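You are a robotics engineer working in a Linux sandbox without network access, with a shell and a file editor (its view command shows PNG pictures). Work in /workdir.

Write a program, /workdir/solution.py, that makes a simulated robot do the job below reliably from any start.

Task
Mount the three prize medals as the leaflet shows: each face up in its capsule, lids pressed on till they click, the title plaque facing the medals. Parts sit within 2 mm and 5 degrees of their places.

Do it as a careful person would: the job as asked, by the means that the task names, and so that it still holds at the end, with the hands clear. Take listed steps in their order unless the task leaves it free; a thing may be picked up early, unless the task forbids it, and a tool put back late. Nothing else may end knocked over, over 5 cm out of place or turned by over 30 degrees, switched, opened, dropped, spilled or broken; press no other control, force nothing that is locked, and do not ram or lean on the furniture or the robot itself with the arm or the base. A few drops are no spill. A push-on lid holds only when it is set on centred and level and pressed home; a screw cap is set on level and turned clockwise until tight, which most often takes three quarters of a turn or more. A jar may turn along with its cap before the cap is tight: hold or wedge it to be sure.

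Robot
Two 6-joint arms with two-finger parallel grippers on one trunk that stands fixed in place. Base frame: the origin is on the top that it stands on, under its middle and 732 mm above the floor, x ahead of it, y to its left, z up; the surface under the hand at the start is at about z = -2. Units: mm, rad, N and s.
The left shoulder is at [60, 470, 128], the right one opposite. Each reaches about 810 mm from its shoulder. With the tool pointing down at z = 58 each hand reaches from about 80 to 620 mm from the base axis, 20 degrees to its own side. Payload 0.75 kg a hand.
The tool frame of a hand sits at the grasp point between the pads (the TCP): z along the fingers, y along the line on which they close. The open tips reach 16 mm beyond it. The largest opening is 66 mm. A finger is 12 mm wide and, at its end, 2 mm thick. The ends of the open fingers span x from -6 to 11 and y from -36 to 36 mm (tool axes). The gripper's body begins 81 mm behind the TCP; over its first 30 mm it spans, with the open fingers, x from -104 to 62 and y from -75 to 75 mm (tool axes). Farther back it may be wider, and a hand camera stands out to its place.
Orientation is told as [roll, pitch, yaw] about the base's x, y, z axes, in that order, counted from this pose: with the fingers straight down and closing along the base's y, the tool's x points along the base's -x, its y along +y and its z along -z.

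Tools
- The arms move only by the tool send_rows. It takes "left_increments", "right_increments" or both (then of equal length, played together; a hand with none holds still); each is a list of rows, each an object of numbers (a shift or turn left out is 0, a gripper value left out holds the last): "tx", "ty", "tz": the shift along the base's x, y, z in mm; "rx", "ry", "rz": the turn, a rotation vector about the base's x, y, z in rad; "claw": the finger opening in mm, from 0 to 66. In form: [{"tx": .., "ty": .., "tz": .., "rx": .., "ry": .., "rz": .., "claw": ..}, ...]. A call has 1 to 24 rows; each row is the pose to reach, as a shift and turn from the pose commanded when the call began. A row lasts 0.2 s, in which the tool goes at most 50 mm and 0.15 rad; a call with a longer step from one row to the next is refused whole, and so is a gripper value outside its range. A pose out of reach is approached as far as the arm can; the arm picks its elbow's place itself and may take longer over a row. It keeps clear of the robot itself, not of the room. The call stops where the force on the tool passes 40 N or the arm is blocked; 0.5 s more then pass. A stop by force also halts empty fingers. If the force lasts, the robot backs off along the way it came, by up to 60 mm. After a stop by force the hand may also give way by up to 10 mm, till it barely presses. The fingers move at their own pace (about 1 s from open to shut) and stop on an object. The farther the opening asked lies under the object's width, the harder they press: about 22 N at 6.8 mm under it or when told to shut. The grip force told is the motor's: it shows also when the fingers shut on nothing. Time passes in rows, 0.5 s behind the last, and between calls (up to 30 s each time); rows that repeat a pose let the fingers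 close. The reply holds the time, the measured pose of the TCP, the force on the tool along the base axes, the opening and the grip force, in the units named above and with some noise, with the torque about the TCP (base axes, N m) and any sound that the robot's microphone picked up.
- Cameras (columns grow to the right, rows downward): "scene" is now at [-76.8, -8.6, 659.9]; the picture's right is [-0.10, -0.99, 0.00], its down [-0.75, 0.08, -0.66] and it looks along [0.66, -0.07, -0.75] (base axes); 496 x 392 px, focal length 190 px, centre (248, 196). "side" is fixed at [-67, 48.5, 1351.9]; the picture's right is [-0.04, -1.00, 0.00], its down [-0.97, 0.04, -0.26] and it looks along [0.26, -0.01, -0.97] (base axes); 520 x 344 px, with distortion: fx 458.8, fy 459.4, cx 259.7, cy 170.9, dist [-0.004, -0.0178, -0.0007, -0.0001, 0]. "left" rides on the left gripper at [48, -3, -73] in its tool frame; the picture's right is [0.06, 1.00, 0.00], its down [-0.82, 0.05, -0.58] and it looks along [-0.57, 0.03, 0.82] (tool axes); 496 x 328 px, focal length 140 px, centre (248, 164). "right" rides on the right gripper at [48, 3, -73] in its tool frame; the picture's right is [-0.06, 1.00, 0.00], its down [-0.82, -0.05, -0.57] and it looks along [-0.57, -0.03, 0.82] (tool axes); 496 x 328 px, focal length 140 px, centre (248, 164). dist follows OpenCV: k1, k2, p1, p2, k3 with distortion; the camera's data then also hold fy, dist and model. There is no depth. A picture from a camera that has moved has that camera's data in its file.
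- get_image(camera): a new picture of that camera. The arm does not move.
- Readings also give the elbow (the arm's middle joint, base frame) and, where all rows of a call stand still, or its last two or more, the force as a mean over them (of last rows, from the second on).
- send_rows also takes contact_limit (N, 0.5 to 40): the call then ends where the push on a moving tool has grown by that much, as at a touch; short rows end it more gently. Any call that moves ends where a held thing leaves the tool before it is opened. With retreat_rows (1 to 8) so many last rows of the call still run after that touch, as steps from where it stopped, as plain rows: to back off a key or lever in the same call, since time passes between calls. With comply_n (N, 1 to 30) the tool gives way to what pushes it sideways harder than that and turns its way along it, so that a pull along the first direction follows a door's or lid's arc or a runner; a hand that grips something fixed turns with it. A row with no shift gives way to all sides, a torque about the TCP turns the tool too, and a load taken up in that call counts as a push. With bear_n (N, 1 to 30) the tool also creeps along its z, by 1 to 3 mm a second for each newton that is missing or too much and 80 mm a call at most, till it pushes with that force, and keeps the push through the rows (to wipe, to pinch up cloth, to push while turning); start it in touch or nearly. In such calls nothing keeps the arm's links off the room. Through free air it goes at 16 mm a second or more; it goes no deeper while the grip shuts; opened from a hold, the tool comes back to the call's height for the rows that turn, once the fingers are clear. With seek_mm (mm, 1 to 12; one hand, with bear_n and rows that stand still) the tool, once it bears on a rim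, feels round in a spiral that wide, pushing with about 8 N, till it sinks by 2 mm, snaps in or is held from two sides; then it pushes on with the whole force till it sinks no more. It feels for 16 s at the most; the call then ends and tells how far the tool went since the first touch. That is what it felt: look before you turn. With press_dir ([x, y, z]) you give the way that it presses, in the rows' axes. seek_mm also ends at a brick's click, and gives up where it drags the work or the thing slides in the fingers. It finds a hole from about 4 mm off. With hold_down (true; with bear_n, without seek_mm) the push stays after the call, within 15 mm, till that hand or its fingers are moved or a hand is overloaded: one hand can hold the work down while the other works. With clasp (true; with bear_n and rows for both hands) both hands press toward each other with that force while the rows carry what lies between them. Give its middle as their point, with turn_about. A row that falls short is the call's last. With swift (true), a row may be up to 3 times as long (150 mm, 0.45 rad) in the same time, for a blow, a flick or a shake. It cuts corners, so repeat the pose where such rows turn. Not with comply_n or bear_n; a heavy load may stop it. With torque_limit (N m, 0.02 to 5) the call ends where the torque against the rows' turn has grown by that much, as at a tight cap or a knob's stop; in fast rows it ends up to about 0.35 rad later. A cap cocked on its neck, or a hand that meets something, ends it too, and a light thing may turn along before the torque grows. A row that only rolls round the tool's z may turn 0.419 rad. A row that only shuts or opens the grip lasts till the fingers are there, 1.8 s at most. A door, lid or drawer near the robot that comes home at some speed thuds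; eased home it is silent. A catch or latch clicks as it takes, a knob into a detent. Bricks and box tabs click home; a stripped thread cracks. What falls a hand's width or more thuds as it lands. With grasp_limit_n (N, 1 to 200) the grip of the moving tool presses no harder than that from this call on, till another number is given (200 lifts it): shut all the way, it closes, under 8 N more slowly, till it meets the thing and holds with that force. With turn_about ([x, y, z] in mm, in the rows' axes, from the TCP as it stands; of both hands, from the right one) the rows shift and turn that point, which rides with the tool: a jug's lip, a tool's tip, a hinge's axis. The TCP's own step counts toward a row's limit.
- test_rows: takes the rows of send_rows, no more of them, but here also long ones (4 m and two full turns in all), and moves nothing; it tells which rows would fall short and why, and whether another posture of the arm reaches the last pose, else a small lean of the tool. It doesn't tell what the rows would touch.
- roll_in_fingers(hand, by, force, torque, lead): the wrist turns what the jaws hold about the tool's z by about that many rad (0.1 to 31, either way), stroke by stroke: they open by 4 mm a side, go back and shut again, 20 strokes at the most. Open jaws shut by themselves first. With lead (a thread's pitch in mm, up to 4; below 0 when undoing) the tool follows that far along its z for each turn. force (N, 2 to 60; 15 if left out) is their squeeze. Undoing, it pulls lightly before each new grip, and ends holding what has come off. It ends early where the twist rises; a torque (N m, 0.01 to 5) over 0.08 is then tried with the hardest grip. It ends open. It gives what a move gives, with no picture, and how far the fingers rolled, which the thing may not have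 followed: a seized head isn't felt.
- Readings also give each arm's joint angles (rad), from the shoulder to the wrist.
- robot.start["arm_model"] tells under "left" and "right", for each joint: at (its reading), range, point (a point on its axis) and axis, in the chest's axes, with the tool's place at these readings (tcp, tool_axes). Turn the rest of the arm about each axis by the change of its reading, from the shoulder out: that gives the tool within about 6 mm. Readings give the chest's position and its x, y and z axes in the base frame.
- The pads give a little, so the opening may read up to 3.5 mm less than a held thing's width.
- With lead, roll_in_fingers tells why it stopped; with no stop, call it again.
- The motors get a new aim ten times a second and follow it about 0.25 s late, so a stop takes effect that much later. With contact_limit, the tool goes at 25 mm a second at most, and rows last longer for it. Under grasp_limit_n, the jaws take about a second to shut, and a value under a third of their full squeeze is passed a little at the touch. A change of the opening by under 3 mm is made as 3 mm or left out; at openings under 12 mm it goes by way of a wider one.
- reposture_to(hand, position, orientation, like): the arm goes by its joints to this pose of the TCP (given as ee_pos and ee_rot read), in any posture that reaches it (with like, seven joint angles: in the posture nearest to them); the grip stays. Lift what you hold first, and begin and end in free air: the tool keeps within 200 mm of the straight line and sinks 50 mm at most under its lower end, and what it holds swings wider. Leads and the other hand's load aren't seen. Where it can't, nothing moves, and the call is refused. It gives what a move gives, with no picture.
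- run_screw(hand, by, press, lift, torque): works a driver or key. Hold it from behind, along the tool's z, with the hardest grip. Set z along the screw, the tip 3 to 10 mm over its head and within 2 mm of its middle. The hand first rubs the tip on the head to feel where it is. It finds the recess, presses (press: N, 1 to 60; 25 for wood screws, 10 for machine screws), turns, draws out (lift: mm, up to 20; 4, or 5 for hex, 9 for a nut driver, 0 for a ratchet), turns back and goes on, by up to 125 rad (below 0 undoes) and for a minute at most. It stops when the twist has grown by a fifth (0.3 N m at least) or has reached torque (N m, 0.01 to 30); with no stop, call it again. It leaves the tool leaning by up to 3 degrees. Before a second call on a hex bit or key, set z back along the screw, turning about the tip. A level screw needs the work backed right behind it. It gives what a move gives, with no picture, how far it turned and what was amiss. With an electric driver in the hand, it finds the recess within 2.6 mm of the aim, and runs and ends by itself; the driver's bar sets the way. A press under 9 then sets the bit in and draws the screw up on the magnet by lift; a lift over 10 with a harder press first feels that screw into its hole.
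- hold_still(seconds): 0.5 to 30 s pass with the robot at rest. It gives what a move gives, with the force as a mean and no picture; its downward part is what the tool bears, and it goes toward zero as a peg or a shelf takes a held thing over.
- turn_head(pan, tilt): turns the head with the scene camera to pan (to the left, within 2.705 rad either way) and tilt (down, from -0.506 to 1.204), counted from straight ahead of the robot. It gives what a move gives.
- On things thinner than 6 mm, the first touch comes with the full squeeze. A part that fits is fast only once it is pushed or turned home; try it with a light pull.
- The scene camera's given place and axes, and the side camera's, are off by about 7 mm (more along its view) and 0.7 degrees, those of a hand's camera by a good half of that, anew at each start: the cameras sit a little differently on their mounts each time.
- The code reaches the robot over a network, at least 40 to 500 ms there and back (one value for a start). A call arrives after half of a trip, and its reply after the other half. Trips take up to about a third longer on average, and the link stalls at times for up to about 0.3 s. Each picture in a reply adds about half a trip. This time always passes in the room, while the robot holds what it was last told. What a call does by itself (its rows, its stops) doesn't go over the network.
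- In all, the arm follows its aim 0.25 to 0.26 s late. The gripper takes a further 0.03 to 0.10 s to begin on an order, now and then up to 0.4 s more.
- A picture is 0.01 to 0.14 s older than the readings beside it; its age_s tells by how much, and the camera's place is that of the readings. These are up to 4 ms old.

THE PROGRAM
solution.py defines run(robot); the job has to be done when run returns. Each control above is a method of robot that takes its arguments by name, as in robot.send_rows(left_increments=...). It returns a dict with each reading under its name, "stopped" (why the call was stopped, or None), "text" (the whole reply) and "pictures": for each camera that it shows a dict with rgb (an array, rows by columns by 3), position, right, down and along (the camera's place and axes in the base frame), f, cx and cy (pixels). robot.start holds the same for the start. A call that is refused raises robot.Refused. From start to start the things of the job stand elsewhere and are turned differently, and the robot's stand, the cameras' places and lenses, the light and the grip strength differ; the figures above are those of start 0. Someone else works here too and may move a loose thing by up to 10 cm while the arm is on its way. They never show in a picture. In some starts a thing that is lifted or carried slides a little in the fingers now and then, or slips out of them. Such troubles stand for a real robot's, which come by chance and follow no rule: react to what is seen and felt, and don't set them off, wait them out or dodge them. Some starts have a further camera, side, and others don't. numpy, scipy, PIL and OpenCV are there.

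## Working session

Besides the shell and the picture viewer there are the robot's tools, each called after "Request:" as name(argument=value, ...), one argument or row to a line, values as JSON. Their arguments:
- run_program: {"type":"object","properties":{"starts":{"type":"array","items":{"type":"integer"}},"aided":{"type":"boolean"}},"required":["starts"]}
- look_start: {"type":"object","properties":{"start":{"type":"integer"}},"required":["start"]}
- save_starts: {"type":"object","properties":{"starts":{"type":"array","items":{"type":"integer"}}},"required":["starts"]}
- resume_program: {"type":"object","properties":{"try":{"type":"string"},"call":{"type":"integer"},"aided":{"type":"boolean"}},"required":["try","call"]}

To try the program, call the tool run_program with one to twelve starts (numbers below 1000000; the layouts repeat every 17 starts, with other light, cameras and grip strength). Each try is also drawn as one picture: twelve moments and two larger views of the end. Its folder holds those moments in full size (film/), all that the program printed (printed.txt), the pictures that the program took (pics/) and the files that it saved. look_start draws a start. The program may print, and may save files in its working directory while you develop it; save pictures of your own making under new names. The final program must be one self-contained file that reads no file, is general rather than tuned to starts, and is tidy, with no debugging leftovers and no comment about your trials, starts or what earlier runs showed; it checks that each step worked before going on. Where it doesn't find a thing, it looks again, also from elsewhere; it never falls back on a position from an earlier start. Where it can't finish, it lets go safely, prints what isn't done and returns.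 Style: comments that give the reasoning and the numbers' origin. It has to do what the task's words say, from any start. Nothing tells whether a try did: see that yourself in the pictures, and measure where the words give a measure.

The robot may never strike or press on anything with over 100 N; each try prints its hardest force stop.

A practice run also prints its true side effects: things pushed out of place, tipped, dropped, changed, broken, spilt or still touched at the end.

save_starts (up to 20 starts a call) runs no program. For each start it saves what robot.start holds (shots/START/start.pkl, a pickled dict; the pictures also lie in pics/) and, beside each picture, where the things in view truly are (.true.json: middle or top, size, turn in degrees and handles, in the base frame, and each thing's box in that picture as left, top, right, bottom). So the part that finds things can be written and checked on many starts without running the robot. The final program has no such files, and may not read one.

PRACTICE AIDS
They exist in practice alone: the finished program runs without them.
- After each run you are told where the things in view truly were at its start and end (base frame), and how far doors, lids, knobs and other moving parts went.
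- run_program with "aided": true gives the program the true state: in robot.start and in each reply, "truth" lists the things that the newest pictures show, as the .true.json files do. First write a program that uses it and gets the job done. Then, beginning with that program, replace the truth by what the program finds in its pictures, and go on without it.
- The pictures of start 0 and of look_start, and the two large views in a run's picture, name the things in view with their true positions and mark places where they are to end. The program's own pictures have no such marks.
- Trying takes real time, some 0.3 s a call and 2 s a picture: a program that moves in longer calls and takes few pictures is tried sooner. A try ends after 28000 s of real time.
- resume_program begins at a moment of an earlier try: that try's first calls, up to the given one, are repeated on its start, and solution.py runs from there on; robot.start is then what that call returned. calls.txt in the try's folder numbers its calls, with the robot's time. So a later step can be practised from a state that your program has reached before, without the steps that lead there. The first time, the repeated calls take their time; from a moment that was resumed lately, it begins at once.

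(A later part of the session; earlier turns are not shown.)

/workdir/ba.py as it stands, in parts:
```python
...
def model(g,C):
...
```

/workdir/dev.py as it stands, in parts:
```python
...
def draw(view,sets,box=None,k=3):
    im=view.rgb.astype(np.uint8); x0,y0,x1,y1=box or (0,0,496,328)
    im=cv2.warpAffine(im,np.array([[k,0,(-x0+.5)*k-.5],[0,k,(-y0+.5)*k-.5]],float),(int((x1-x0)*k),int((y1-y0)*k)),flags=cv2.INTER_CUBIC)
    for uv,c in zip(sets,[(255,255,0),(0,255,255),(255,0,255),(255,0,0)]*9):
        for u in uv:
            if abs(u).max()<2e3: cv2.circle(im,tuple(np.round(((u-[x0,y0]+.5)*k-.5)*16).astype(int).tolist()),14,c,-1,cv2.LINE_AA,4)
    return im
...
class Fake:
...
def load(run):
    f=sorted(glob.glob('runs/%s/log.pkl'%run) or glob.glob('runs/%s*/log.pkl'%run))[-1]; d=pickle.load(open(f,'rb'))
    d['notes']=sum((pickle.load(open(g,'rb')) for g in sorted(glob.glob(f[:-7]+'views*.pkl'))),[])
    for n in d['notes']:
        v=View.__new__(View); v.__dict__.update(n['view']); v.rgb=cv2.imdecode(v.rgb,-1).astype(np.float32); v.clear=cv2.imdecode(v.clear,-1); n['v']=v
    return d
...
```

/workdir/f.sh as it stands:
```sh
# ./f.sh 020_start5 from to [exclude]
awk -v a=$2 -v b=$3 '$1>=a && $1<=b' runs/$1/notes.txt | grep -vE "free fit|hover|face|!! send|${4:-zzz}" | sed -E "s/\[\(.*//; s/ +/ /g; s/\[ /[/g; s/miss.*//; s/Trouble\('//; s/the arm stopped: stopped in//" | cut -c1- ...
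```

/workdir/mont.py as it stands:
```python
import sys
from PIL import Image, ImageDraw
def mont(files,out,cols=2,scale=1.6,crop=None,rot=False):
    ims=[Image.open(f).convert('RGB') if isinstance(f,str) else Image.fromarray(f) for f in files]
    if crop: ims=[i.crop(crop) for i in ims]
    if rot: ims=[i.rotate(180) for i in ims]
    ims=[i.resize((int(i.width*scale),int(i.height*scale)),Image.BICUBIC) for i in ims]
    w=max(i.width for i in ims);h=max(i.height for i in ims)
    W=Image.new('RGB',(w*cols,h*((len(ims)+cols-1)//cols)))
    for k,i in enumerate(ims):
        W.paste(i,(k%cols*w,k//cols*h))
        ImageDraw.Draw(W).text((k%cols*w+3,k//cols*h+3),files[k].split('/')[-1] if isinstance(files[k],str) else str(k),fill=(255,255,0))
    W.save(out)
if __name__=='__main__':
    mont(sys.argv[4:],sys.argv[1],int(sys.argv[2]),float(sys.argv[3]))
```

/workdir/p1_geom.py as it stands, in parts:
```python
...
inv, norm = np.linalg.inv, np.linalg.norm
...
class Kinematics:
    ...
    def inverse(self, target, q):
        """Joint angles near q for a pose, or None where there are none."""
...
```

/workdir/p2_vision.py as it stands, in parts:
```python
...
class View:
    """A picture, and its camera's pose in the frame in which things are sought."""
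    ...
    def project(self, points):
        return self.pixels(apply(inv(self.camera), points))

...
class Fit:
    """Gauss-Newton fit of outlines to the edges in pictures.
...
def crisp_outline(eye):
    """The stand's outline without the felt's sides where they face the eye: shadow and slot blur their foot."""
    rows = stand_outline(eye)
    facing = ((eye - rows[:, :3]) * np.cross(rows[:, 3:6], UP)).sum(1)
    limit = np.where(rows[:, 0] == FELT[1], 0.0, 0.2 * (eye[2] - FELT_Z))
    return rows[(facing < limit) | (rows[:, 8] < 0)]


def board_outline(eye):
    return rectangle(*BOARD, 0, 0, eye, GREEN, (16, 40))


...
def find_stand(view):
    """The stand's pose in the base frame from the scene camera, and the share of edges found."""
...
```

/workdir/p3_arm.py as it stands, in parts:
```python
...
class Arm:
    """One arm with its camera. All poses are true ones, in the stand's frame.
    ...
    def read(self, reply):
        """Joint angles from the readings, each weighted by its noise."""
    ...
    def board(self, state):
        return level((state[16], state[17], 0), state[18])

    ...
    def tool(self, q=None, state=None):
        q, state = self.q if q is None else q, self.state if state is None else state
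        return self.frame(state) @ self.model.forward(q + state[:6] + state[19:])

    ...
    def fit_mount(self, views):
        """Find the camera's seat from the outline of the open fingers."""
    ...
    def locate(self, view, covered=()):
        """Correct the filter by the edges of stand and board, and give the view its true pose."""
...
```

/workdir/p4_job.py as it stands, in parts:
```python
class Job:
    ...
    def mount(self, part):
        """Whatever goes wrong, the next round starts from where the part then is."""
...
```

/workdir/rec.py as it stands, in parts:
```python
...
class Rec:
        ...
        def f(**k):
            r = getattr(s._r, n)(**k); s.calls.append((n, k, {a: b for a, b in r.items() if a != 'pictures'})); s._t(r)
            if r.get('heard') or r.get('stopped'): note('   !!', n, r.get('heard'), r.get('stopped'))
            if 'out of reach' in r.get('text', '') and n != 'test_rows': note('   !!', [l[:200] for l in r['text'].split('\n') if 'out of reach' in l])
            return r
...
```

Request:
run_program(
  starts=[6,7,8,9,10,11],
  aided=true,
)

```text
start 6: the program ran to its end; ended at 1557 s after 870 calls; force stops 0; side effects: none; picture: runs/021_start6/film.png
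truly, at the start (base frame, mm): small capsule cup middle [287.0, 221.0, 17.0], turned 75.0 degrees; bronze prize medal middle [398.0, -2.0, 20.0], turned -95.0 degrees; large capsule cup middle [362.0, 283.0, 17.0], turned 108.0 degrees; gold prize medal middle [389.0, -92.0, 20.0], turned -95.0 degrees; medium capsule cup middle [456.0, 297.0, 17.0], turned 98.0 degrees; silver prize medal middle [407.0, 92.0, 20.0], turned -95.0 degrees; title plaque middle [441.0, 209.0, 25.0], turned -95.0 degrees; small capsule lid middle [414.0, -204.0, 13.0], turned 114.0 degrees; large capsule lid middle [262.0, -341.0, -1.0], turned 96.0 degrees; medium capsule lid middle [216.0, -156.0, 13.0], turned 141.0 degrees; medal stand middle [288.0, 8.0, 22.0], turned -95.0 degrees; medal board middle [333.0, 4.0, 7.0], turned -95.0 degrees; medal leaflet middle [592.0, -28.0, 127.0], turned -99.0 degrees; library seal press lever middle [352.0, 580.0, 128.0], turned to -0.0 degrees (shut 0.0, open 26.0); postage printer print key middle [548.0, -383.0, 125.0], slid to -0.0 (shut 0.0, open 3.0); picture postcard middle [736.0, -100.0, 303.0], turned -95.0 degrees
truly, at the end (base frame, mm): small capsule cup middle [287.0, 88.0, 33.0], turned 62.0 degrees; bronze prize medal middle [287.0, 88.0, 39.0], turned -95.0 degrees; large capsule cup middle [281.0, 12.0, 34.0], turned 111.0 degrees; gold prize medal middle [280.0, 11.0, 39.0], turned -96.0 degrees; medium capsule cup middle [273.0, -67.0, 33.0], turned 64.0 degrees; silver prize medal middle [295.0, -33.0, 33.0], turned -91.0 degrees; title plaque middle [329.0, 7.0, 41.0], turned -96.0 degrees; small capsule lid middle [287.0, 88.0, 40.0], turned 145.0 degrees; large capsule lid middle [281.0, 12.0, 40.0], turned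 136.0 degrees; medium capsule lid middle [217.0, -154.0, 13.0], turned 141.0 degrees; library seal press lever middle [352.0, 580.0, 128.0], turned to -0.0 degrees (shut 0.0, open 26.0); numbering press knob middle [263.0, -567.0, 70.0], turned to -0.0 degrees (shut 0.0, open 18.0); library seal press seal die middle [379.0, 577.0, 54.0], slid to -0.0 (shut 0.0, open 16.0); numbering press middle [267.0, -567.0, 38.0], turned -95.0 degrees; postage printer print key middle [548.0, -383.0, 125.0], slid to -0.0 (shut 0.0, open 3.0); library seal press middle [379.0, 577.0, 45.0], turned -95.0 degrees
truly, parts that move: library seal press lever turns from 0 (shut) to 26 (open) degrees: -0 at the start, -0 to -0 on the way, -0 at the end; postage printer print key slides from 0 (shut) to 3 (open) mm: -0 at the start, -0 to -0 on the way, -0 at the end; library seal press seal die slides from 0 (shut) to 16 (open) mm: -0 at the start, -0 to -0 on the way, -0 at the end; numbering press knob turns from 0 (shut) to 18 (open) degrees: -0 at the start, -0 to -0 on the way, -0 at the end; sleeve heat sealer bar turns from 0 (shut) to 24 (open) degrees: -0 at the start, -0 to -0 on the way, -0 at the end; hole punch lever turns from 0 (shut) to 20 (open) degrees: -0 at the start, -0 to -0 on the way, -0 at the end; desk right top drawer slides from 0 (shut) to 360 (open) mm: 54.6 at the start, 54.6 to 54.6 on the way, 54.6 at the end
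medium medal: every try has failed
Not done: medium medal, medium lid, medium capsule

start 7: the program ran to its end; ended at 741 s after 456 calls; force stops 1, the hardest at 55 N; side effects: none; picture: runs/021_start7/film.png
truly, at the start (base frame, mm): small capsule cup middle [250.0, 349.0, 20.0], turned -164.0 degrees; bronze prize medal middle [378.0, 68.0, 23.0], turned -86.0 degrees; large capsule cup middle [182.0, 324.0, 20.0], turned -20.0 degrees; gold prize medal middle [384.0, -22.0, 23.0], turned -86.0 degrees; medium capsule cup middle [174.0, -17.0, 13.0], turned -6.0 degrees; silver prize medal middle [371.0, 163.0, 23.0], turned -86.0 degrees; title plaque middle [385.0, 284.0, 28.0], turned -86.0 degrees; small capsule lid middle [406.0, -151.0, 16.0], turned 166.0 degrees; large capsule lid middle [172.0, -173.0, 2.0], turned 85.0 degrees; medium capsule lid middle [367.0, -236.0, 16.0], turned -64.0 degrees; numbering press knob middle [340.0, -512.0, 73.0], turned to -0.0 degrees (shut 0.0, open 18.0); numbering press middle [343.0, -511.0, 41.0], turned -86.0 degrees; postage printer print key middle [590.0, -283.0, 128.0], slid to -0.0 (shut 0.0, open 3.0); postcard bundle middle [642.0, -505.0, 53.0], turned -105.0 degrees; postcard bundle middle [630.0, -495.0, 31.0], turned -79.0 degrees; postcard bundle middle [636.0, -500.0, 9.0], turned -96.0 degrees
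truly, at the end (base frame, mm): small capsule cup middle [252.0, 135.0, 36.0], turned 169.0 degrees; bronze prize medal middle [252.0, 136.0, 42.0], turned -85.0 degrees; large capsule cup middle [258.0, 59.0, 36.0], turned -29.0 degrees; gold prize medal middle [258.0, 58.0, 42.0], turned -85.0 degrees; medium capsule cup middle [263.0, -19.0, 36.0], turned -30.0 degrees; silver prize medal middle [263.0, -19.0, 42.0], turned -87.0 degrees; title plaque middle [306.0, 64.0, 44.0], turned -86.0 degrees; small capsule lid middle [252.0, 135.0, 43.0], turned -153.0 degrees; large capsule lid middle [258.0, 59.0, 43.0], turned 115.0 degrees; medium capsule lid middle [263.0, -19.0, 43.0], turned -36.0 degrees; numbering press knob middle [340.0, -512.0, 73.0], turned to -0.0 degrees (shut 0.0, open 18.0); library seal press lever middle [235.0, 634.0, 130.0], turned to -0.0 degrees (shut 0.0, open 26.0); numbering press middle [343.0, -511.0, 41.0], turned -86.0 degrees; library seal press seal die middle [262.0, 636.0, 56.0], slid to -0.0 (shut 0.0, open 16.0); library seal press middle [262.0, 636.0, 48.0], turned -86.0 degrees; sleeve heat sealer bar middle [562.0, 427.0, 94.0], turned to -0.0 degrees (shut 0.0, open 24.0)
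truly, parts that move: numbering press knob turns from 0 (shut) to 18 (open) degrees: -0 at the start, -0 to -0 on the way, -0 at the end; postage printer print key slides from 0 (shut) to 3 (open) mm: -0 at the start, -0 to -0 on the way, -0 at the end; library seal press lever turns from 0 (shut) to 26 (open) degrees: -0 at the start, -0 to -0 on the way, -0 at the end; library seal press seal die slides from 0 (shut) to 16 (open) mm: -0 at the start, -0 to -0 on the way, -0 at the end; sleeve heat sealer bar turns from 0 (shut) to 24 (open) degrees: -0 at the start, -0 to -0 on the way, -0 at the end; desk right top drawer slides from 0 (shut) to 360 (open) mm: 0 at the start, 0 to 0 on the way, 0 at the end
All three medals and the plaque are mounted.

start 8: the program ran to its end; ended at 557 s after 373 calls; force stops 0; side effects: none; picture: runs/021_start8/film.png
truly, at the start (base frame, mm): small capsule cup middle [299.0, 266.0, 21.0], turned -138.0 degrees; bronze prize medal middle [396.0, -46.0, 24.0], turned -97.0 degrees; large capsule cup middle [384.0, 256.0, 21.0], turned 108.0 degrees; gold prize medal middle [385.0, -136.0, 24.0], turned -97.0 degrees; medium capsule cup middle [221.0, 254.0, 14.0], turned -160.0 degrees; silver prize medal middle [407.0, 48.0, 24.0], turned -97.0 degrees; title plaque middle [444.0, 164.0, 28.0], turned -97.0 degrees; small capsule lid middle [369.0, -269.0, 17.0], turned 97.0 degrees; large capsule lid middle [206.0, -357.0, 11.0], turned 15.0 degrees; medium capsule lid middle [254.0, -215.0, 17.0], turned -55.0 degrees; medal stand middle [287.0, -34.0, 25.0], turned -97.0 degrees; medal board middle [331.0, -39.0, 10.0], turned -97.0 degrees; library seal press lever middle [363.0,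 536.0, 131.0], turned to -0.0 degrees (shut 0.0, open 26.0); medal leaflet middle [591.0, -79.0, 131.0], turned -92.0 degrees; library seal press seal die middle [390.0, 533.0, 57.0], slid to -0.0 (shut 0.0, open 16.0); library seal press middle [390.0, 533.0, 48.0], turned -97.0 degrees
truly, at the end (base frame, mm): small capsule cup middle [285.0, 43.0, 37.0], turned -173.0 degrees; bronze prize medal middle [285.0, 42.0, 42.0], turned -98.0 degrees; large capsule cup middle [277.0, -32.0, 37.0], turned 77.0 degrees; gold prize medal middle [277.0, -32.0, 42.0], turned -97.0 degrees; medium capsule cup middle [267.0, -111.0, 37.0], turned 129.0 degrees; silver prize medal middle [266.0, -111.0, 42.0], turned -98.0 degrees; title plaque middle [444.0, 164.0, 28.0], turned -97.0 degrees; small capsule lid middle [285.0, 43.0, 44.0], turned 129.0 degrees; large capsule lid middle [277.0, -32.0, 44.0], turned 71.0 degrees; medium capsule lid middle [267.0, -111.0, 44.0], turned -47.0 degrees; medal stand middle [286.0, -34.0, 25.0], turned -97.0 degrees; medal board middle [331.0, -39.0, 10.0], turned -97.0 degrees; library seal press lever middle [363.0, 536.0, 131.0], turned to -0.0 degrees (shut 0.0, open 26.0); library seal press seal die middle [390.0, 533.0, 57.0], slid to -0.0 (shut 0.0, open 16.0); medal leaflet middle [591.0, -79.0, 131.0], turned -92.0 degrees; library seal press middle [390.0, 533.0, 48.0], turned -97.0 degrees
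truly, parts that move: library seal press lever turns from 0 (shut) to 26 (open) degrees: -0 at the start, -0 to -0 on the way, -0 at the end; library seal press seal die slides from 0 (shut) to 16 (open) mm: -0 at the start, -0 to -0 on the way, -0 at the end; numbering press knob turns from 0 (shut) to 18 (open) degrees: -0 at the start, -0 to -0 on the way, -0 at the end; postage printer print key slides from 0 (shut) to 3 (open) mm: -0 at the start, -0 to -0 on the way, -0 at the end; sleeve heat sealer bar turns from 0 (shut) to 24 (open) degrees: -0 at the start, -0 to -0 on the way, -0 at the end; hole punch lever turns from 0 (shut) to 20 (open) degrees: -0 at the start, -0 to -0 on the way, -0 at the end; desk right top drawer slides from 0 (shut) to 360 (open) mm: 0 at the start, 0 to 0 on the way, 0 at the end
medium capsule: every try has failed
title plaque: neither hand can take it
Stopped: out of reach
Not done: medium capsule, title plaque

start 9: the program ran to its end; ended at 655 s after 429 calls; force stops 0; side effects: none; picture: runs/021_start9/film.png
truly, at the start (base frame, mm): small capsule cup middle [183.0, 197.0, 14.0], turned 136.0 degrees; bronze prize medal middle [348.0, -84.0, 17.0], turned -89.0 degrees; large capsule cup middle [232.0, 111.0, 14.0], turned 7.0 degrees; gold prize medal middle [350.0, -174.0, 17.0], turned -89.0 degrees; medium capsule cup middle [283.0, 196.0, 14.0], turned 112.0 degrees; silver prize medal middle [347.0, 11.0, 17.0], turned -89.0 degrees; title plaque middle [368.0, 132.0, 21.0], turned -89.0 degrees; small capsule lid middle [356.0, -247.0, 10.0], turned 125.0 degrees; large capsule lid middle [210.0, -414.0, 4.0], turned 170.0 degrees; medium capsule lid middle [296.0, -374.0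, 10.0], turned -173.0 degrees; postage printer print key middle [540.0, -446.0, 121.0], slid to -0.0 (shut 0.0, open 3.0); postage printer middle [553.0, -445.0, 54.0], turned -89.0 degrees; numbering press knob middle [278.0, -660.0, 66.0], turned to -0.0 degrees (shut 0.0, open 18.0); sleeve heat sealer bar middle [552.0, 265.0, 88.0], turned to -0.0 degrees (shut 0.0, open 24.0); numbering press middle [281.0, -660.0, 34.0], turned -89.0 degrees; sleeve heat sealer middle [541.0, 265.0, 29.0], turned -89.0 degrees
truly, at the end (base frame, mm): small capsule cup middle [227.0, -10.0, 30.0], turned 138.0 degrees; bronze prize medal middle [226.0, -11.0, 35.0], turned -89.0 degrees; large capsule cup middle [228.0, -86.0, 30.0], turned 0.0 degrees; gold prize medal middle [228.0, -86.0, 35.0], turned -89.0 degrees; medium capsule cup middle [229.0, -164.0, 30.0], turned 114.0 degrees; silver prize medal middle [229.0, -164.0, 35.0], turned -87.0 degrees; title plaque middle [277.0, -84.0, 37.0], turned -89.0 degrees; small capsule lid middle [227.0, -10.0, 36.0], turned 155.0 degrees; large capsule lid middle [228.0, -86.0, 36.0], turned -117.0 degrees; medium capsule lid middle [229.0, -164.0, 36.0], turned -132.0 degrees; library seal press lever middle [241.0, 478.0, 124.0], turned to -0.0 degrees (shut 0.0, open 26.0); library seal press seal die middle [267.0, 484.0, 50.0], slid to -0.0 (shut 0.0, open 16.0); library seal press middle [267.0, 484.0, 41.0], turned -77.0 degrees; postage printer print key middle [540.0, -446.0, 121.0], slid to -0.0 (shut 0.0, open 3.0); numbering press knob middle [278.0, -660.0, 66.0], turned to -0.0 degrees (shut 0.0, open 18.0); numbering press middle [281.0, -660.0, 34.0], turned -89.0 degrees
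truly, parts that move: postage printer print key slides from 0 (shut) to 3 (open) mm: -0 at the start, -0 to -0 on the way, -0 at the end; numbering press knob turns from 0 (shut) to 18 (open) degrees: -0 at the start, -0 to -0 on the way, -0 at the end; sleeve heat sealer bar turns from 0 (shut) to 24 (open) degrees: -0 at the start, -0 to -0 on the way, -0 at the end; library seal press lever turns from 0 (shut) to 26 (open) degrees: -0 at the start, -0 to -0 on the way, -0 at the end; library seal press seal die slides from 0 (shut) to 16 (open) mm: -0 at the start, -0 to -0 on the way, -0 at the end; coin counting bank zero key slides from 0 (shut) to 3 (open) mm: -0 at the start, -0 to -0 on the way, -0 at the end; hole punch lever turns from 0 (shut) to 20 (open) degrees: -0 at the start, -0 to -0 on the way, -0 at the end; coin counting bank lid turns from 0 (shut) to 100 (open) degrees: -0 at the start, -0 to -0 on the way, -0 at the end
All three medals and the plaque are mounted.

start 10: the program ran to its end; ended at 796 s after 433 calls; force stops 0; side effects: none; picture: runs/021_start10/film.png
truly, at the start (base frame, mm): small capsule cup middle [249.0, 387.0, 22.0], turned 82.0 degrees; bronze prize medal middle [372.0, 84.0, 25.0], turned -88.0 degrees; large capsule cup middle [211.0, 243.0, 22.0], turned 112.0 degrees; gold prize medal middle [376.0, -6.0, 25.0], turned -88.0 degrees; medium capsule cup middle [322.0, 411.0, 15.0], turned -175.0 degrees; silver prize medal middle [369.0, 179.0, 25.0], turned -88.0 degrees; title plaque middle [387.0, 300.0, 29.0], turned -88.0 degrees; small capsule lid middle [367.0, -105.0, 18.0], turned -51.0 degrees; large capsule lid middle [242.0, -220.0, 18.0], turned -170.0 degrees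; medium capsule lid middle [185.0, -103.0, 16.0], turned 69.0 degrees; numbering press knob middle [315.0, -493.0, 74.0], turned to -0.0 degrees (shut 0.0, open 18.0); numbering press middle [319.0, -493.0, 42.0], turned -88.0 degrees; postcard bundle middle [617.0, -497.0, 54.0], turned -107.0 degrees; library seal press lever middle [249.0, 655.0, 132.0], turned to -0.0 degrees (shut 0.0, open 26.0); postcard bundle middle [606.0, -487.0, 32.0], turned -81.0 degrees; postage printer print key middle [573.0, -273.0, 130.0], slid to -0.0 (shut 0.0, open 3.0)
truly, at the end (base frame, mm): small capsule cup middle [249.0, 156.0, 38.0], turned 43.0 degrees; bronze prize medal middle [249.0, 157.0, 43.0], turned -87.0 degrees; large capsule cup middle [252.0, 80.0, 38.0], turned 107.0 degrees; gold prize medal middle [252.0, 79.0, 43.0], turned -87.0 degrees; medium capsule cup middle [255.0, 1.0, 38.0], turned 93.0 degrees; silver prize medal middle [254.0, 2.0, 43.0], turned -88.0 degrees; title plaque middle [301.0, 81.0, 45.0], turned -88.0 degrees; small capsule lid middle [249.0, 156.0, 45.0], turned -2.0 degrees; large capsule lid middle [252.0, 80.0, 45.0], turned -153.0 degrees; medium capsule lid middle [255.0, 1.0, 45.0], turned -10.0 degrees; numbering press knob middle [315.0, -493.0, 74.0], turned to -0.0 degrees (shut 0.0, open 18.0); numbering press middle [319.0, -493.0, 42.0], turned -88.0 degrees; library seal press lever middle [249.0, 655.0, 132.0], turned to -0.0 degrees (shut 0.0, open 26.0); library seal press seal die middle [276.0, 656.0, 58.0], slid to -0.0 (shut 0.0, open 16.0); sleeve heat sealer bar middle [568.0, 437.0, 96.0], turned to -0.0 degrees (shut 0.0, open 24.0); library seal press middle [276.0, 656.0, 49.0], turned -88.0 degrees
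truly, parts that move: numbering press knob turns from 0 (shut) to 18 (open) degrees: -0 at the start, -0 to -0 on the way, -0 at the end; library seal press lever turns from 0 (shut) to 26 (open) degrees: -0 at the start, -0 to -0 on the way, -0 at the end; postage printer print key slides from 0 (shut) to 3 (open) mm: -0 at the start, -0 to -0 on the way, -0 at the end; library seal press seal die slides from 0 (shut) to 16 (open) mm: -0 at the start, -0 to -0 on the way, -0 at the end; sleeve heat sealer bar turns from 0 (shut) to 24 (open) degrees: -0 at the start, -0 to -0 on the way, -0 at the end; desk right top drawer slides from 0 (shut) to 360 (open) mm: 0 at the start, 0 to 0 on the way, 0 at the end
All three medals and the plaque are mounted.

start 11: the program ran to its end; ended at 47 s after 25 calls; force stops 0; side effects: none; picture: runs/021_start11/film.png
truly, at the start (base frame, mm): small capsule cup middle [223.0, 310.0, 21.0], turned 29.0 degrees; bronze prize medal middle [376.0, -9.0, 24.0], turned -96.0 degrees; large capsule cup middle [269.0, 226.0, 21.0], turned -37.0 degrees; gold prize medal middle [367.0, -98.0, 24.0], turned -96.0 degrees; medium capsule cup middle [381.0, 292.0, 21.0], turned 25.0 degrees; silver prize medal middle [385.0, 86.0, 24.0], turned -96.0 degrees; title plaque middle [420.0, 203.0, 28.0], turned -96.0 degrees; small capsule lid middle [360.0, -231.0, 17.0], turned 71.0 degrees; large capsule lid middle [141.0, -258.0, 11.0], turned -126.0 degrees; medium capsule lid middle [224.0, -166.0, 17.0], turned -96.0 degrees; medal stand middle [266.0, 2.0, 25.0], turned -96.0 degrees; medal board middle [311.0, -2.0, 10.0], turned -96.0 degrees; library seal press lever middle [332.0, 574.0,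 131.0], turned to -0.0 degrees (shut 0.0, open 26.0); medal leaflet middle [550.0, -55.0, 131.0], turned -96.0 degrees; library seal press seal die middle [359.0, 571.0, 57.0], slid to -0.0 (shut 0.0, open 16.0); sleeve heat sealer bar middle [618.0, 314.0, 95.0], turned to -0.0 degrees (shut 0.0, open 24.0)
truly, at the end (base frame, mm): small capsule cup middle [223.0, 310.0, 21.0], turned 29.0 degrees; bronze prize medal middle [376.0, -9.0, 24.0], turned -96.0 degrees; large capsule cup middle [269.0, 226.0, 21.0], turned -37.0 degrees; gold prize medal middle [367.0, -98.0, 24.0], turned -96.0 degrees; medium capsule cup middle [381.0, 292.0, 21.0], turned 25.0 degrees; silver prize medal middle [385.0, 86.0, 24.0], turned -96.0 degrees; title plaque middle [420.0, 203.0, 28.0], turned -96.0 degrees; small capsule lid middle [360.0, -231.0, 17.0], turned 71.0 degrees; large capsule lid middle [141.0, -258.0, 11.0], turned -126.0 degrees; medium capsule lid middle [224.0, -166.0, 17.0], turned -96.0 degrees; library seal press lever middle [332.0, 574.0, 131.0], turned to -0.0 degrees (shut 0.0, open 26.0); numbering press knob middle [239.0, -573.0, 73.0], turned to -0.0 degrees (shut 0.0, open 18.0); library seal press seal die middle [359.0, 571.0, 57.0], slid to -0.0 (shut 0.0, open 16.0); postage printer print key middle [525.0, -390.0, 128.0], slid to -0.0 (shut 0.0, open 3.0); numbering press middle [243.0, -573.0, 41.0], turned -96.0 degrees; library seal press middle [359.0, 571.0, 48.0], turned -96.0 degrees
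truly, parts that move: library seal press lever turns from 0 (shut) to 26 (open) degrees: -0 at the start, -0 to -0 on the way, -0 at the end; library seal press seal die slides from 0 (shut) to 16 (open) mm: -0 at the start, -0 to -0 on the way, -0 at the end; sleeve heat sealer bar turns from 0 (shut) to 24 (open) degrees: -0 at the start, -0 to -0 on the way, -0 at the end; numbering press knob turns from 0 (shut) to 18 (open) degrees: -0 at the start, -0 to -0 on the way, -0 at the end; postage printer print key slides from 0 (shut) to 3 (open) mm: -0 at the start, -0 to -0 on the way, -0 at the end
Stopped: the hand's camera does not find the stand
Not done: large cup, small cup, medium cup, large medal, small medal, medium medal, large lid, small lid, medium lid, large capsule, small capsule, medium capsule, title plaque
```

```bash
cd /workdir; python3 res.py 021 | uniq -f1 | head -80; echo; cat runs/021_start11/notes.txt | cut -c1-400
```

```text
start6 870c l z17/28/27 t0/0/0 y-1 | s z16/28/27 t0/0/0 y+0 | m z16/22/-0 t0/0/0 y+4 | P z16 t0 y-1
       27 TROUBLE large cup it is not where it was')
       127 TROUBLE large medal row 5 (right hand): the held thing left the tool; the commanded pose is now 
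       188 TROUBLE medium medal row 15 (left hand): the held thing left the tool; the commanded pose is now
       249 TROUBLE medium medal the hand does not come to rest round it')
       272 TROUBLE medium medal it does not show between the fingers')
       294 TROUBLE medium medal the hand does not come to rest round it')
       678 HOPELESS medium medal Hopeless('every try has failed')
start7 456c l z16/28/27 t0/0/0 y+1 | s z16/28/27 t0/0/0 y+1 | m z16/28/27 t0/0/0 y-1 | P z16 t0 y+0
       235 TROUBLE large lid row 9 (right hand): the force on the tool passed its limit at 55 N (the readin
start8 373c l z16/27/27 t0/0/0 y+0 | s z16/27/27 t0/0/0 y-1 | m z16/27/27 t0/0/0 y-1 | P z-1 t0 y+0
       373 TROUBLE medium capsule out of reach')
       373 HOPELESS medium capsule Hopeless('every try has failed')
       373 TROUBLE title plaque out of reach')
       373 HOPELESS title plaque Hopeless('neither hand can take it')
start9 429c l z16/27/26 t0/0/0 y+0 | s z16/27/26 t0/0/0 y+0 | m z16/27/26 t0/0/0 y+2 | P z15 t0 y+0
       104 TROUBLE medium cup the arm stopped: out of reach')
       233 TROUBLE medium medal row 3 (right hand): the held thing left the tool; the commanded pose is now
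start10 433c l z16/27/27 t0/0/0 y+1 | s z16/27/27 t0/0/0 y+1 | m z16/27/27 t0/0/0 y+0 | P z15 t0 y+0
start11 25c l z-0/9/-6 t0/0/17 y+0 | s z-0/9/-0 t0/0/0 y+0 | m z-0/9/-0 t0/0/0 y+0 | P z-1 t0 y+0

3 stand 0.80
13 left mount 0.89 [-1.2  1.9  2.1]
13 left [-1.1 -0.3  0.6  4.5  0.3 -1.3] [-1.5 -0.2 -0. ] [[(128, 136), (49, 53)], [(82, 92), (29, 33)], [(77, 97), (19, 29)], [(114, 141), (19, 23)], [(0, 0), (39, 42)]]
24 right mount 0.90 [-2.   4.8  1.7]
24 right [-0.5  0.5  0.1  0.9  2.9 -3.4] [0.4 0.  0. ] [[(13, 161), (0, 53)], [(29, 80), (38, 42)], [(27, 69), (13, 26)], [(11, 86), (3, 22)], [(0, 0), (18, 40)]]
25 END real 45.01 cpu 5.21
```

```bash
cd /workdir && ls runs/021_start11/pics; cat runs/021_start11/pics/*right*.json | head -50 | tr -d ' \n' | cut -c1-900; python3 - <<'EOF'
import glob,cv2
from mont import mont
ims=[cv2.imread(f)[...,::-1] for f in sorted(glob.glob('/workdir/runs/021_start11/pics/*right.png'))]
mont(ims[-6:],'/workdir/v/a.png',3,1)
EOF
```

```text
000_left.json
000_left.png
000_right.json
000_right.png
000_scene.json
000_scene.png
000_side.json
000_side.png
003_scene.json
003_scene.png
005_left.json
005_left.png
008_left.json
008_left.png
010_left.json
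010_left.png
013_left.json
013_left.png
015_left.json
015_left.png
019_right.json
019_right.png
022_right.json
022_right.png
024_right.json
024_right.png
027_right.json
027_right.png
029_right.json
029_right.png
{"position":[236.3,6.8,298.8],"right":[0.0418,0.9989,-0.0226],"down":[0.8237,-0.0216,0.5665],"along":[0.5655,-0.0424,-0.8236],"f":140.5,"cx":248.0,"cy":164.0,"age_s":0.101}{"position":[164.8,-182.4,253.0],"right":[0.1352,0.9908,0.0015],"down":[0.8114,-0.1116,0.5737],"along":[0.5686,-0.0764,-0.8191],"f":140.5,"cx":248.0,"cy":164.0,"age_s":0.11}{"position":[255.0,-142.0,173.1],"right":[-0.6186,0.7857,0.0017],"down":[0.644,0.5057,0.5739],"along":[0.4501,0.3561,-0.8189],"f":140.5,"cx":248.0,"cy":164.0,"age_s":0.113}{"position":[262.3,-80.4,163.7],"right":[0.5058,0.8626,0.002],"down":[0.7065,-0.4157,0.5727],"along":[0.4949,-0.2883,-0.8198],"f":140.5,"cx":248.0,"cy":164.0,"age_s":0.097}{"position":[263.5,-209.0,253.6],"right":[0.1343,0.9909,-0.0005],"down":[0.8089,-0.1093,0.5777],"along":[0.5724,-0.078,-0.8163],"f":140.5,"cx":248.0,"cy":164.0,"age_s":0.113}{"position":[357.3,-219.5,253.4],"rig
```

View /workdir/v/a.png

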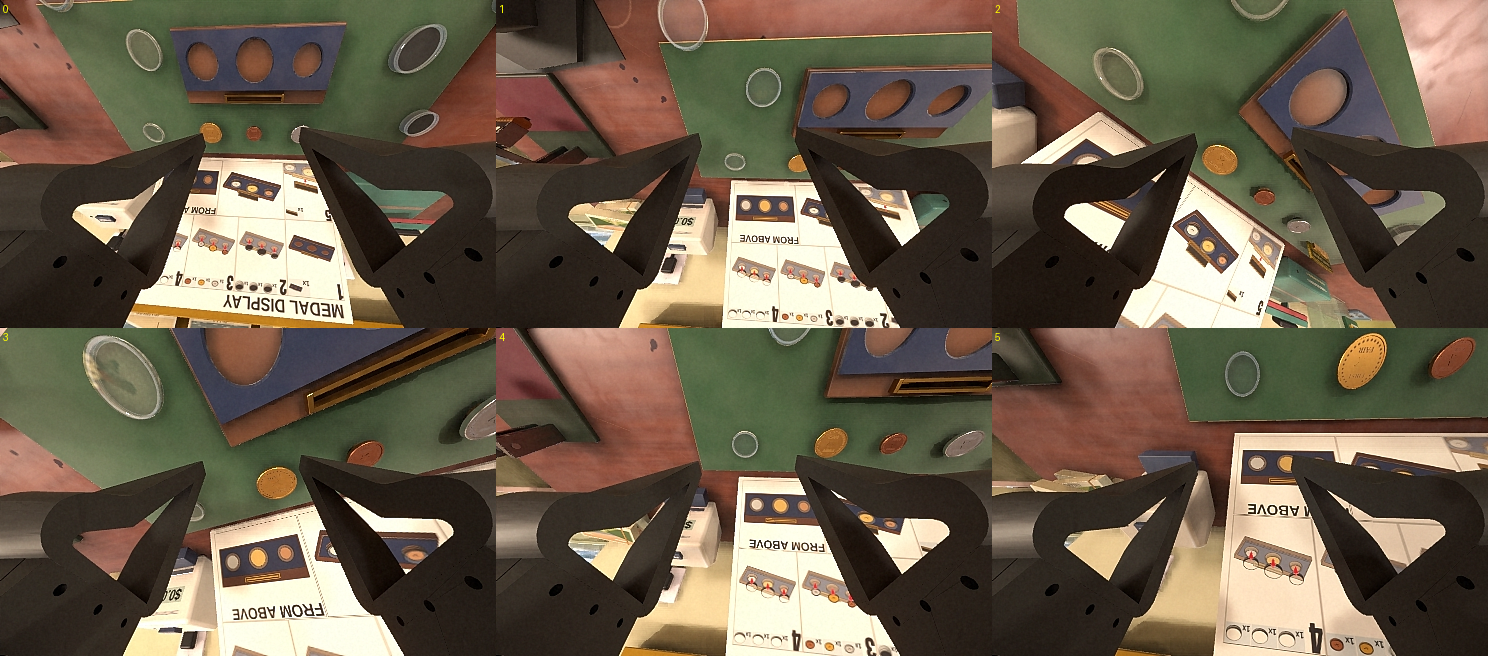

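```bash
cd /workdir && cat >> dev.py <<'EOF'
import json
def pics(run,cam):
    return [dict(json.load(open(f[:-3]+'json')),rgb=cv2.imread(f)[...,::-1]) for f in sorted(glob.glob('runs/%s/pics/*%s.png'%(run,cam)))]
def calviews(run,side):
    d=pickle.load(open('runs/%s/log.pkl'%run,'rb')); arm=Arm(Fake(d['start']),side)
    arm.base=inv(find_stand(View(pics(run,'scene')[1]))[0]); V=[]; q=arm.rest
    for p in pics(run,side)[1:6]:
        v=View(p); v.q=q=arm.model.inverse(v.camera@inv(arm.nominal_mount),q); v.width=66; V.append(v)
    return arm,V
EOF
cat > t5.py <<'EOF'
exec(open('dev.py').read())
import time
arm,V=calviews('021_start11','right'); arm.fit_mount(V); view=V[0]
def stand(x): return inv(arm.tool(view.q, arm.state + x) @ arm.mount(arm.state + x))
s0,c0=arm.state.copy(),arm.covariance.copy(); arm.locate(view); print(view.info); arm.state,arm.covariance=s0,c0
terms = [(view, crisp_outline, stand), (view, board_outline, lambda x: stand(x) @ arm.board(arm.state + x))]
t0=time.time(); F=[Fit(terms, arm.covariance, (24, 16, 8, 4, 2, 2), s) for s in np.random.default_rng(0).multivariate_normal(np.zeros(25), arm.covariance, 60)]
print([f.hits for f in F],time.time()-t0); f=max(F,key=lambda f:f.hits); print(f.x[:6]*57.3,f.x[6:19],f.x/np.sqrt(np.diag(c0)))
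ims=[]
for x in (0*f.x,f.x):
    view.camera=inv(stand(x)); e=view.camera[:3,3]; ims.append(draw(view,[view.project(crisp_outline(e)[:,:3]),view.project(board_outline(e)[:,:3])],None,1.5))
mont(ims,'v/a.png',2,1)
EOF
python3 t5.py
```

```text
right mount 0.90 [-2.06  4.77  1.9 ]
[(60, 210), (32, 58)]
[93, 37, 48, 48, 19, 53, 49, 47, 19, 28, 19, 89, 48, 220, 37, 82, 218, 9, 219, 109, 81, 57, 221, 71, 50, 38, 25, 220, 219, 44, 197, 219, 20, 47, 219, 43, 219, 219, 221, 219, 102, 47, 56, 26, 48, 46, 219, 78, 219, 18, 75, 25, 37, 219, 20, 49, 41, 221, 221, 49] 4.482315540313721
[ 0.14  0.74  0.44 -6.   -1.13 -1.09] [  0.04  -0.06  -0.01  -0.    -0.    -0.    -0.45   6.73 -17.32   0.    -1.22  -0.28  -0.  ] [ 0.2   0.86  0.51 -2.62 -0.49 -0.32  0.1  -0.22 -0.07 -0.22 -0.1  -0.05 -0.05  0.67 -1.73  0.06 -1.75 -0.41 -0.25  0.01  0.06  0.03 -0.13 -0.05 -0.01]
```

View /workdir/v/a.png

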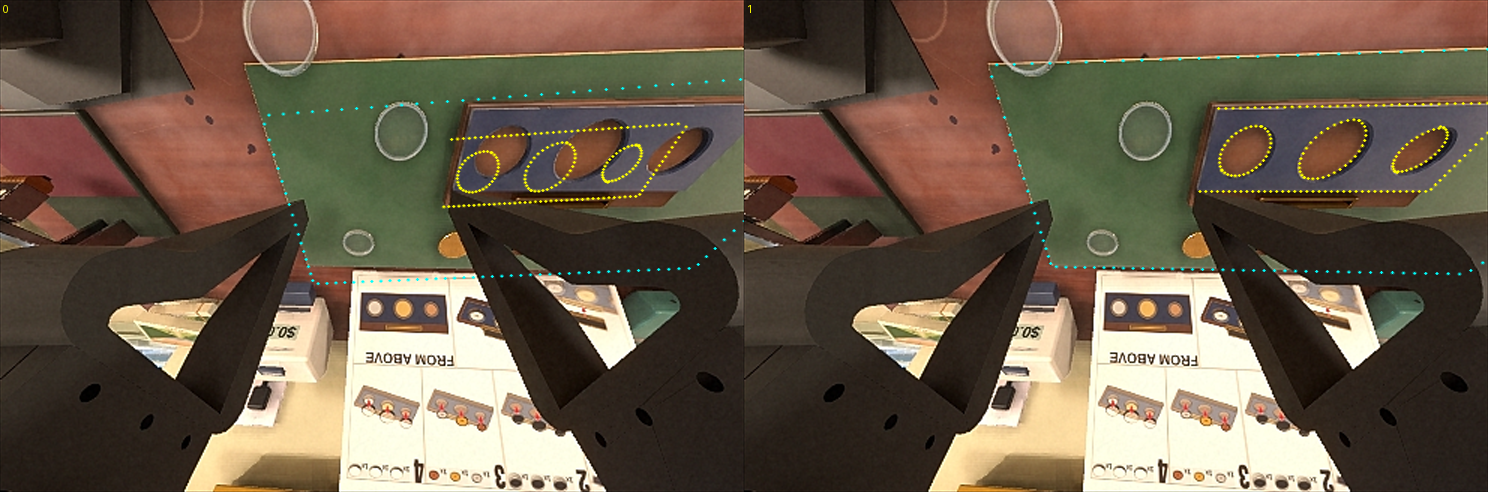

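```bash
cd /workdir && awk '$1>=345' runs/021_start8/notes.txt | uniq | cut -c1-200; echo; ./f.sh 021_start7 222 260; ./f.sh 021_start9 90 110
```

```text
345   hover [-0.1  0.7] 4.04 [0.3 0.  0.1] at [-11.2 -78.7  39.5] t5.9 TRUE [-10.9 -79.4  38.9] t6 [(46, 48), (24, 24)]
346   bite [-0.8 -0.1 -3.6] F [0.7 1.4 3.5]
347   slid [ 0.1  1.4 -4. ] of [1.  2.4 0. ] F [ 0.  -1.5  3.8]
349   sunk [-0.2  0.4 -0.7] tips 30.78 F [-1.1 -3.1  9.1] at [-11.  -78.5  27. ] t5.0 TRUE [-11.  -78.5  26.9] t0
358   touch -0.29 F [-2.4 -4.   9.6] at [-10.9 -78.9  27.7] t0.0 TRUE [-10.1 -79.7  26.9] t0
359   press 6 [ 0.3 -0.2  9. ]
360   press 10 [ 2.1  2.5 17.4]
361    !! send_rows snap None
361   press 14 [ 2.5  4.2 23. ]
366   verify 0.96 [-0.1 -0.1  0.5] at [-10.5  -0.1  16.5] t2.1 TRUE [-9.5 -0.3 15.9] t0 [(53, 60), (28, 28)]
368   face 0 0.7676792 0.49697402 at [-10.6   0.3  27.8] t0.0 TRUE [-9.7 -0.1 26.9] t0 y0
371   verify 0.90 [-0.2 -0.2 -0.6] at [-10.6  75.8  15.4] t0.8 TRUE [-10.6  75.4  15.9] t0 [(51, 51), (27, 27)]
373   face -2 0.6285334 0.43497595 at [-10.9  75.6  27.6] t0.0 TRUE [-10.6  74.4  26.9] t0 y-1
373 TROUBLE medium capsule Trouble('out of reach')
373 HOPELESS medium capsule Hopeless('every try has failed')
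373 PLAN title plaque 0.93 left yaw -89.84 lean 0.12 direct True
373 TROUBLE title plaque Trouble('out of reach')
373 PLAN title plaque 1.93 left yaw -89.84 lean 0.12 direct True
373 TROUBLE title plaque Trouble('out of reach')
373 PLAN title plaque 2.93 left yaw -89.84 lean 0.12 direct True
373 TROUBLE title plaque Trouble('out of reach')
373 PLAN title plaque 3.93 left yaw -89.84 lean 0.12 direct True
373 TROUBLE title plaque Trouble('out of reach')
373 PLAN title plaque 4.93 left yaw -89.84 lean 0.12 direct True
373 TROUBLE title plaque Trouble('out of reach')
373 PLAN title plaque 5.93 left yaw -89.84 lean 0.12 direct True
373 TROUBLE title plaque Trouble('out of reach')
373 PLAN title plaque 6.93 left yaw -89.84 lean 0.12 direct True
373 TROUBLE title plaque Trouble('out of reach')
373 PLAN title plaque 7.93 left yaw -89.84 lean 0.12 direct True
373 TROUBLE title plaque Trouble('out of reach')
373 PLAN title plaque 8.93 left yaw -89.84 lean 0.12 direct True
373 TROUBLE title plaque Trouble('out of reach')
373 PLAN title plaque 9.93 left yaw -89.84 lean 0.12 direct True
373 TROUBLE title plaque Trouble('out of reach')
373 PLAN title plaque 10.93 left yaw -89.84 lean 0.12 direct True
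373 TROUBLE title plaque Trouble('out of reach')
373 PLAN title plaque 11.93 left yaw -89.84 lean 0.12 direct True
373 TROUBLE title plaque Trouble('out of reach')
373 HOPELESS title plaque Hopeless('neither hand can take it')
373 END real 644.98 cpu 32.41

224 touch -0.28 F [-2.5 7.6 6.5] at [-10.5 -78.4 27.7] t0.0 TRUE [-10.7 -79.8 26.9] t0 y-1
225 PLAN large lid 0.32 right yaw 64.23 lean 0.12 direct True
229 measure 0.99 95 at [-114.2 -223.7 -13.7] t0.1 TRUE [-112.1 -226. -14.1] t0 
232 measure 0.91 87 at [-113.5 -224.3 -13.4] t0.1 TRUE [-112.1 -226. -14.1] t0 
234 pre [0.1 -0.2 0.1] 0.96 err [2.5 0.6 10.1] 
235 TROUBLE large lid  row 9 (right hand): the force on the tool passed its limit at 55 N (the readings are from after the stop); the c
238 PLAN large lid 0.39 right yaw 35.57 lean 0.12 direct True
241 measure 0.90 86 at [-113.7 -224.3 -13.6] t0.1 TRUE [-112.1 -226. -14.1] t0 
244 measure 0.97 93 at [-113.5 -224.5 -13.6] t0.1 TRUE [-112.1 -226. -14.1] t0 
246 pre [0.1 0. 0.2] 0.98 err [-0.4 -1.3 0.2] 
248 grip 56.90 jump [-0.1 0.1 -0.1]
250 held [2.6 -0. 19.7] d [-0.3 -0. 0.2] True at [-112.3 -223.6 12.9] t0.2 TRUE [-111.1 -225.1 11.9] t0 
252 held [2.7 -0.1 19.6] d [0.1 -0. -0.1] True at [-12.5 -1.3 52.5] t4.8 TRUE [-12. -1.1 51.9] t5 
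256 bite [-0.7 -1.1 -3.7] F [0.1 -1.3 2.3]
257 slid [0.3 1.9 -3.9] of [1.1 2.3 0. ] F [0.4 -0.5 2.9]
259 sunk [-0.4 0.8 -0.3] tips 30.37 F [-4. -9.3 5.1] at [-10.1 0.4 27.4] t4.4 TRUE [-10. -0.3 27.9] t0

91 held [2.9 0. 27.6] d [-0.2 0.2 -0.2] True at [-127.1 49.4 -8.7] t0.4 TRUE [-127.6 48.9 -8.1] t1 
97 measure 1.00 96 at [-128.3 50.6 -13.9] t0.0 TRUE [-127.5 51. -14.1] t0 
97 PLAN medium cup 0.03 right yaw 84.29 lean 0.00 direct True
100 measure 0.97 93 at [-127.7 51.2 -13.8] t0.0 TRUE [-127.5 51. -14.1] t0 
103 measure 0.97 93 at [-127.1 50.4 -13.7] t0.0 TRUE [-127.5 51. -14.1] t0 
104 !! ["right hand out of reach, approached as far as the arm can: row 7 (row 7: the arm would meet the robot's body; short by 4.0 mm 
104 TROUBLE medium cup the arm stopped: out of reach')
107 PLAN medium cup 0.07 right yaw 55.43 lean 0.00 direct True
110 measure 0.97 93 at [-127.2 50.5 -13.8] t0.0 TRUE [-127.5 51. -14.1] t0 
```

```bash
cd /workdir && ./f.sh 021_start6 170 440 "pre|sunk|slid|bite" | head -110
```

```text
172 touch -0.75 F [-2.6 3. 9.1] at [-10.7 76.8 27.7] t0.0 TRUE [-10.5 77.5 27.9] t0 y1
173 PLAN medium medal 0.51 left yaw -56.83 lean 0.12 direct True
176 measure 0.96 46 at [109.3 95.4 8.8] t0.0 TRUE [110.4 94.8 8.9] t0 y0 
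179 measure 0.94 45 at [109.8 94.8 9. ] t0.0 TRUE [110.4 94.8 8.9] t0 y0 
185 grip 37.40 jump [0.1 0.1 0.1]
187 held [2.6 -0.1 17.6] d [-0.7 -0.1 0.1] True at [110.9 94. 33.1] t0.2 TRUE [111.5 93.9 33.9] t0 y0 
188 TROUBLE medium medal  row 15 (left hand): the held thing left the tool; the commanded pose is now the measured one')
198 touch -4.89 F [0.5 1. 2.7] at [-10.3 -77.5 27.7] t0.0 TRUE [11.8 -43.9 27.9] t18 y-1
228 found medium medal 0.21 0.96 at [11.8 -45.2 28. ] t18.3 TRUE [11.3 -44.6 28. ] t18 y-1
228 PLAN medium medal 0.76 right yaw 81.99 lean 0.12 direct True
230 measure 0.96 46 at [11.9 -45.1 27.9] t18.9 TRUE [11.3 -44.6 28. ] t18 y-1 
233 measure 0.96 46 at [12. -44.8 27.4] t18.6 TRUE [11.3 -44.5 28. ] t18 y-1 
249 TROUBLE medium medal the hand does not come to rest round it')
249 PLAN medium medal 0.89 left yaw -59.98 lean 0.12 direct True
253 measure 0.94 45 at [11.4 -44.7 28.4] t20.9 TRUE [11.2 -44.6 28.1] t18 y-1 
256 measure 0.94 45 at [11.8 -45.2 27.3] t19.7 TRUE [11.3 -44.6 28. ] t18 y-1 
272 TROUBLE medium medal it does not show between the fingers')
272 PLAN medium medal 1.25 left yaw -88.67 lean 0.12 direct True
275 measure 0.48 23 at [7.1 -42.6 27.1] t20.8 TRUE [7. -42. 22.1] t0 y5 
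278 measure 0.46 22 at [6.4 -40.8 27.5] t13.1 TRUE [7.1 -41.6 22. ] t0 y5 
294 TROUBLE medium medal the hand does not come to rest round it')
294 PLAN medium medal 0.55 right yaw 97.05 lean 0.12 direct True
298 measure 0.81 39 at [7.5 -41.7 23.2] t5.3 TRUE [7.3 -41.4 21.9] t0 y5 
301 measure 0.94 45 at [7.4 -42.2 21.6] t0.0 TRUE [7.5 -41.3 21.9] t0 y5 
317 TROUBLE medium medal the hand does not come to rest round it')
317 PLAN medium medal 0.31 right yaw 82.51 lean 0.12 direct True
320 measure 0.96 46 at [7. -42.2 21.4] t0.0 TRUE [6.5 -41.4 21.9] t0 y4 
323 measure 0.94 45 at [7.4 -42.2 21.5] t0.0 TRUE [6.5 -41.4 21.9] t0 y4 
339 TROUBLE medium medal the hand does not come to rest round it')
339 PLAN medium medal 0.91 left yaw -88.85 lean 0.12 direct True
343 measure 0.90 43 at [7.1 -41.5 21.5] t0.0 TRUE [7.5 -41.3 21.9] t0 y4 
346 measure 0.92 44 at [7.3 -41.7 21.8] t0.1 TRUE [7.5 -41.3 21.9] t0 y4 
362 TROUBLE medium medal the hand does not come to rest round it')
362 PLAN medium medal 1.11 right yaw 96.87 lean -0.25 direct True
366 measure 0.85 41 at [7. -41.6 21.3] t0.0 TRUE [7.5 -41.3 21.9] t0 y4 
369 measure 0.73 35 at [7.3 -41.4 21.3] t0.0 TRUE [7.5 -41.3 21.9] t0 y4 
385 TROUBLE medium medal the hand does not come to rest round it')
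385 PLAN medium medal 1.30 right yaw 82.51 lean 0.12 direct True
388 measure 0.90 43 at [7.1 -41.2 21.4] t0.0 TRUE [7.5 -41.3 21.9] t0 y4 
391 measure 1.00 48 at [7.4 -41.1 21.5] t0.0 TRUE [7.5 -41.3 21.9] t0 y4 
407 TROUBLE medium medal the hand does not come to rest round it')
407 PLAN medium medal 1.90 left yaw -88.77 lean 0.12 direct True
411 measure 0.92 44 at [7.2 -41.3 21.5] t0.0 TRUE [7.4 -40.3 21.9] t0 y4 
414 measure 0.90 43 at [7.3 -41.3 21.8] t0.1 TRUE [7.4 -40.3 21.9] t0 y4 
430 TROUBLE medium medal the hand does not come to rest round it')
430 PLAN medium medal 2.12 right yaw 96.84 lean -0.25 direct True
434 measure 0.90 43 at [7.2 -41.3 21.4] t0.0 TRUE [7.4 -40.3 21.9] t0 y4 
437 measure 0.92 44 at [7.4 -41.2 21.3] t0.0 TRUE [7.4 -40.3 21.9] t0 y4 
```

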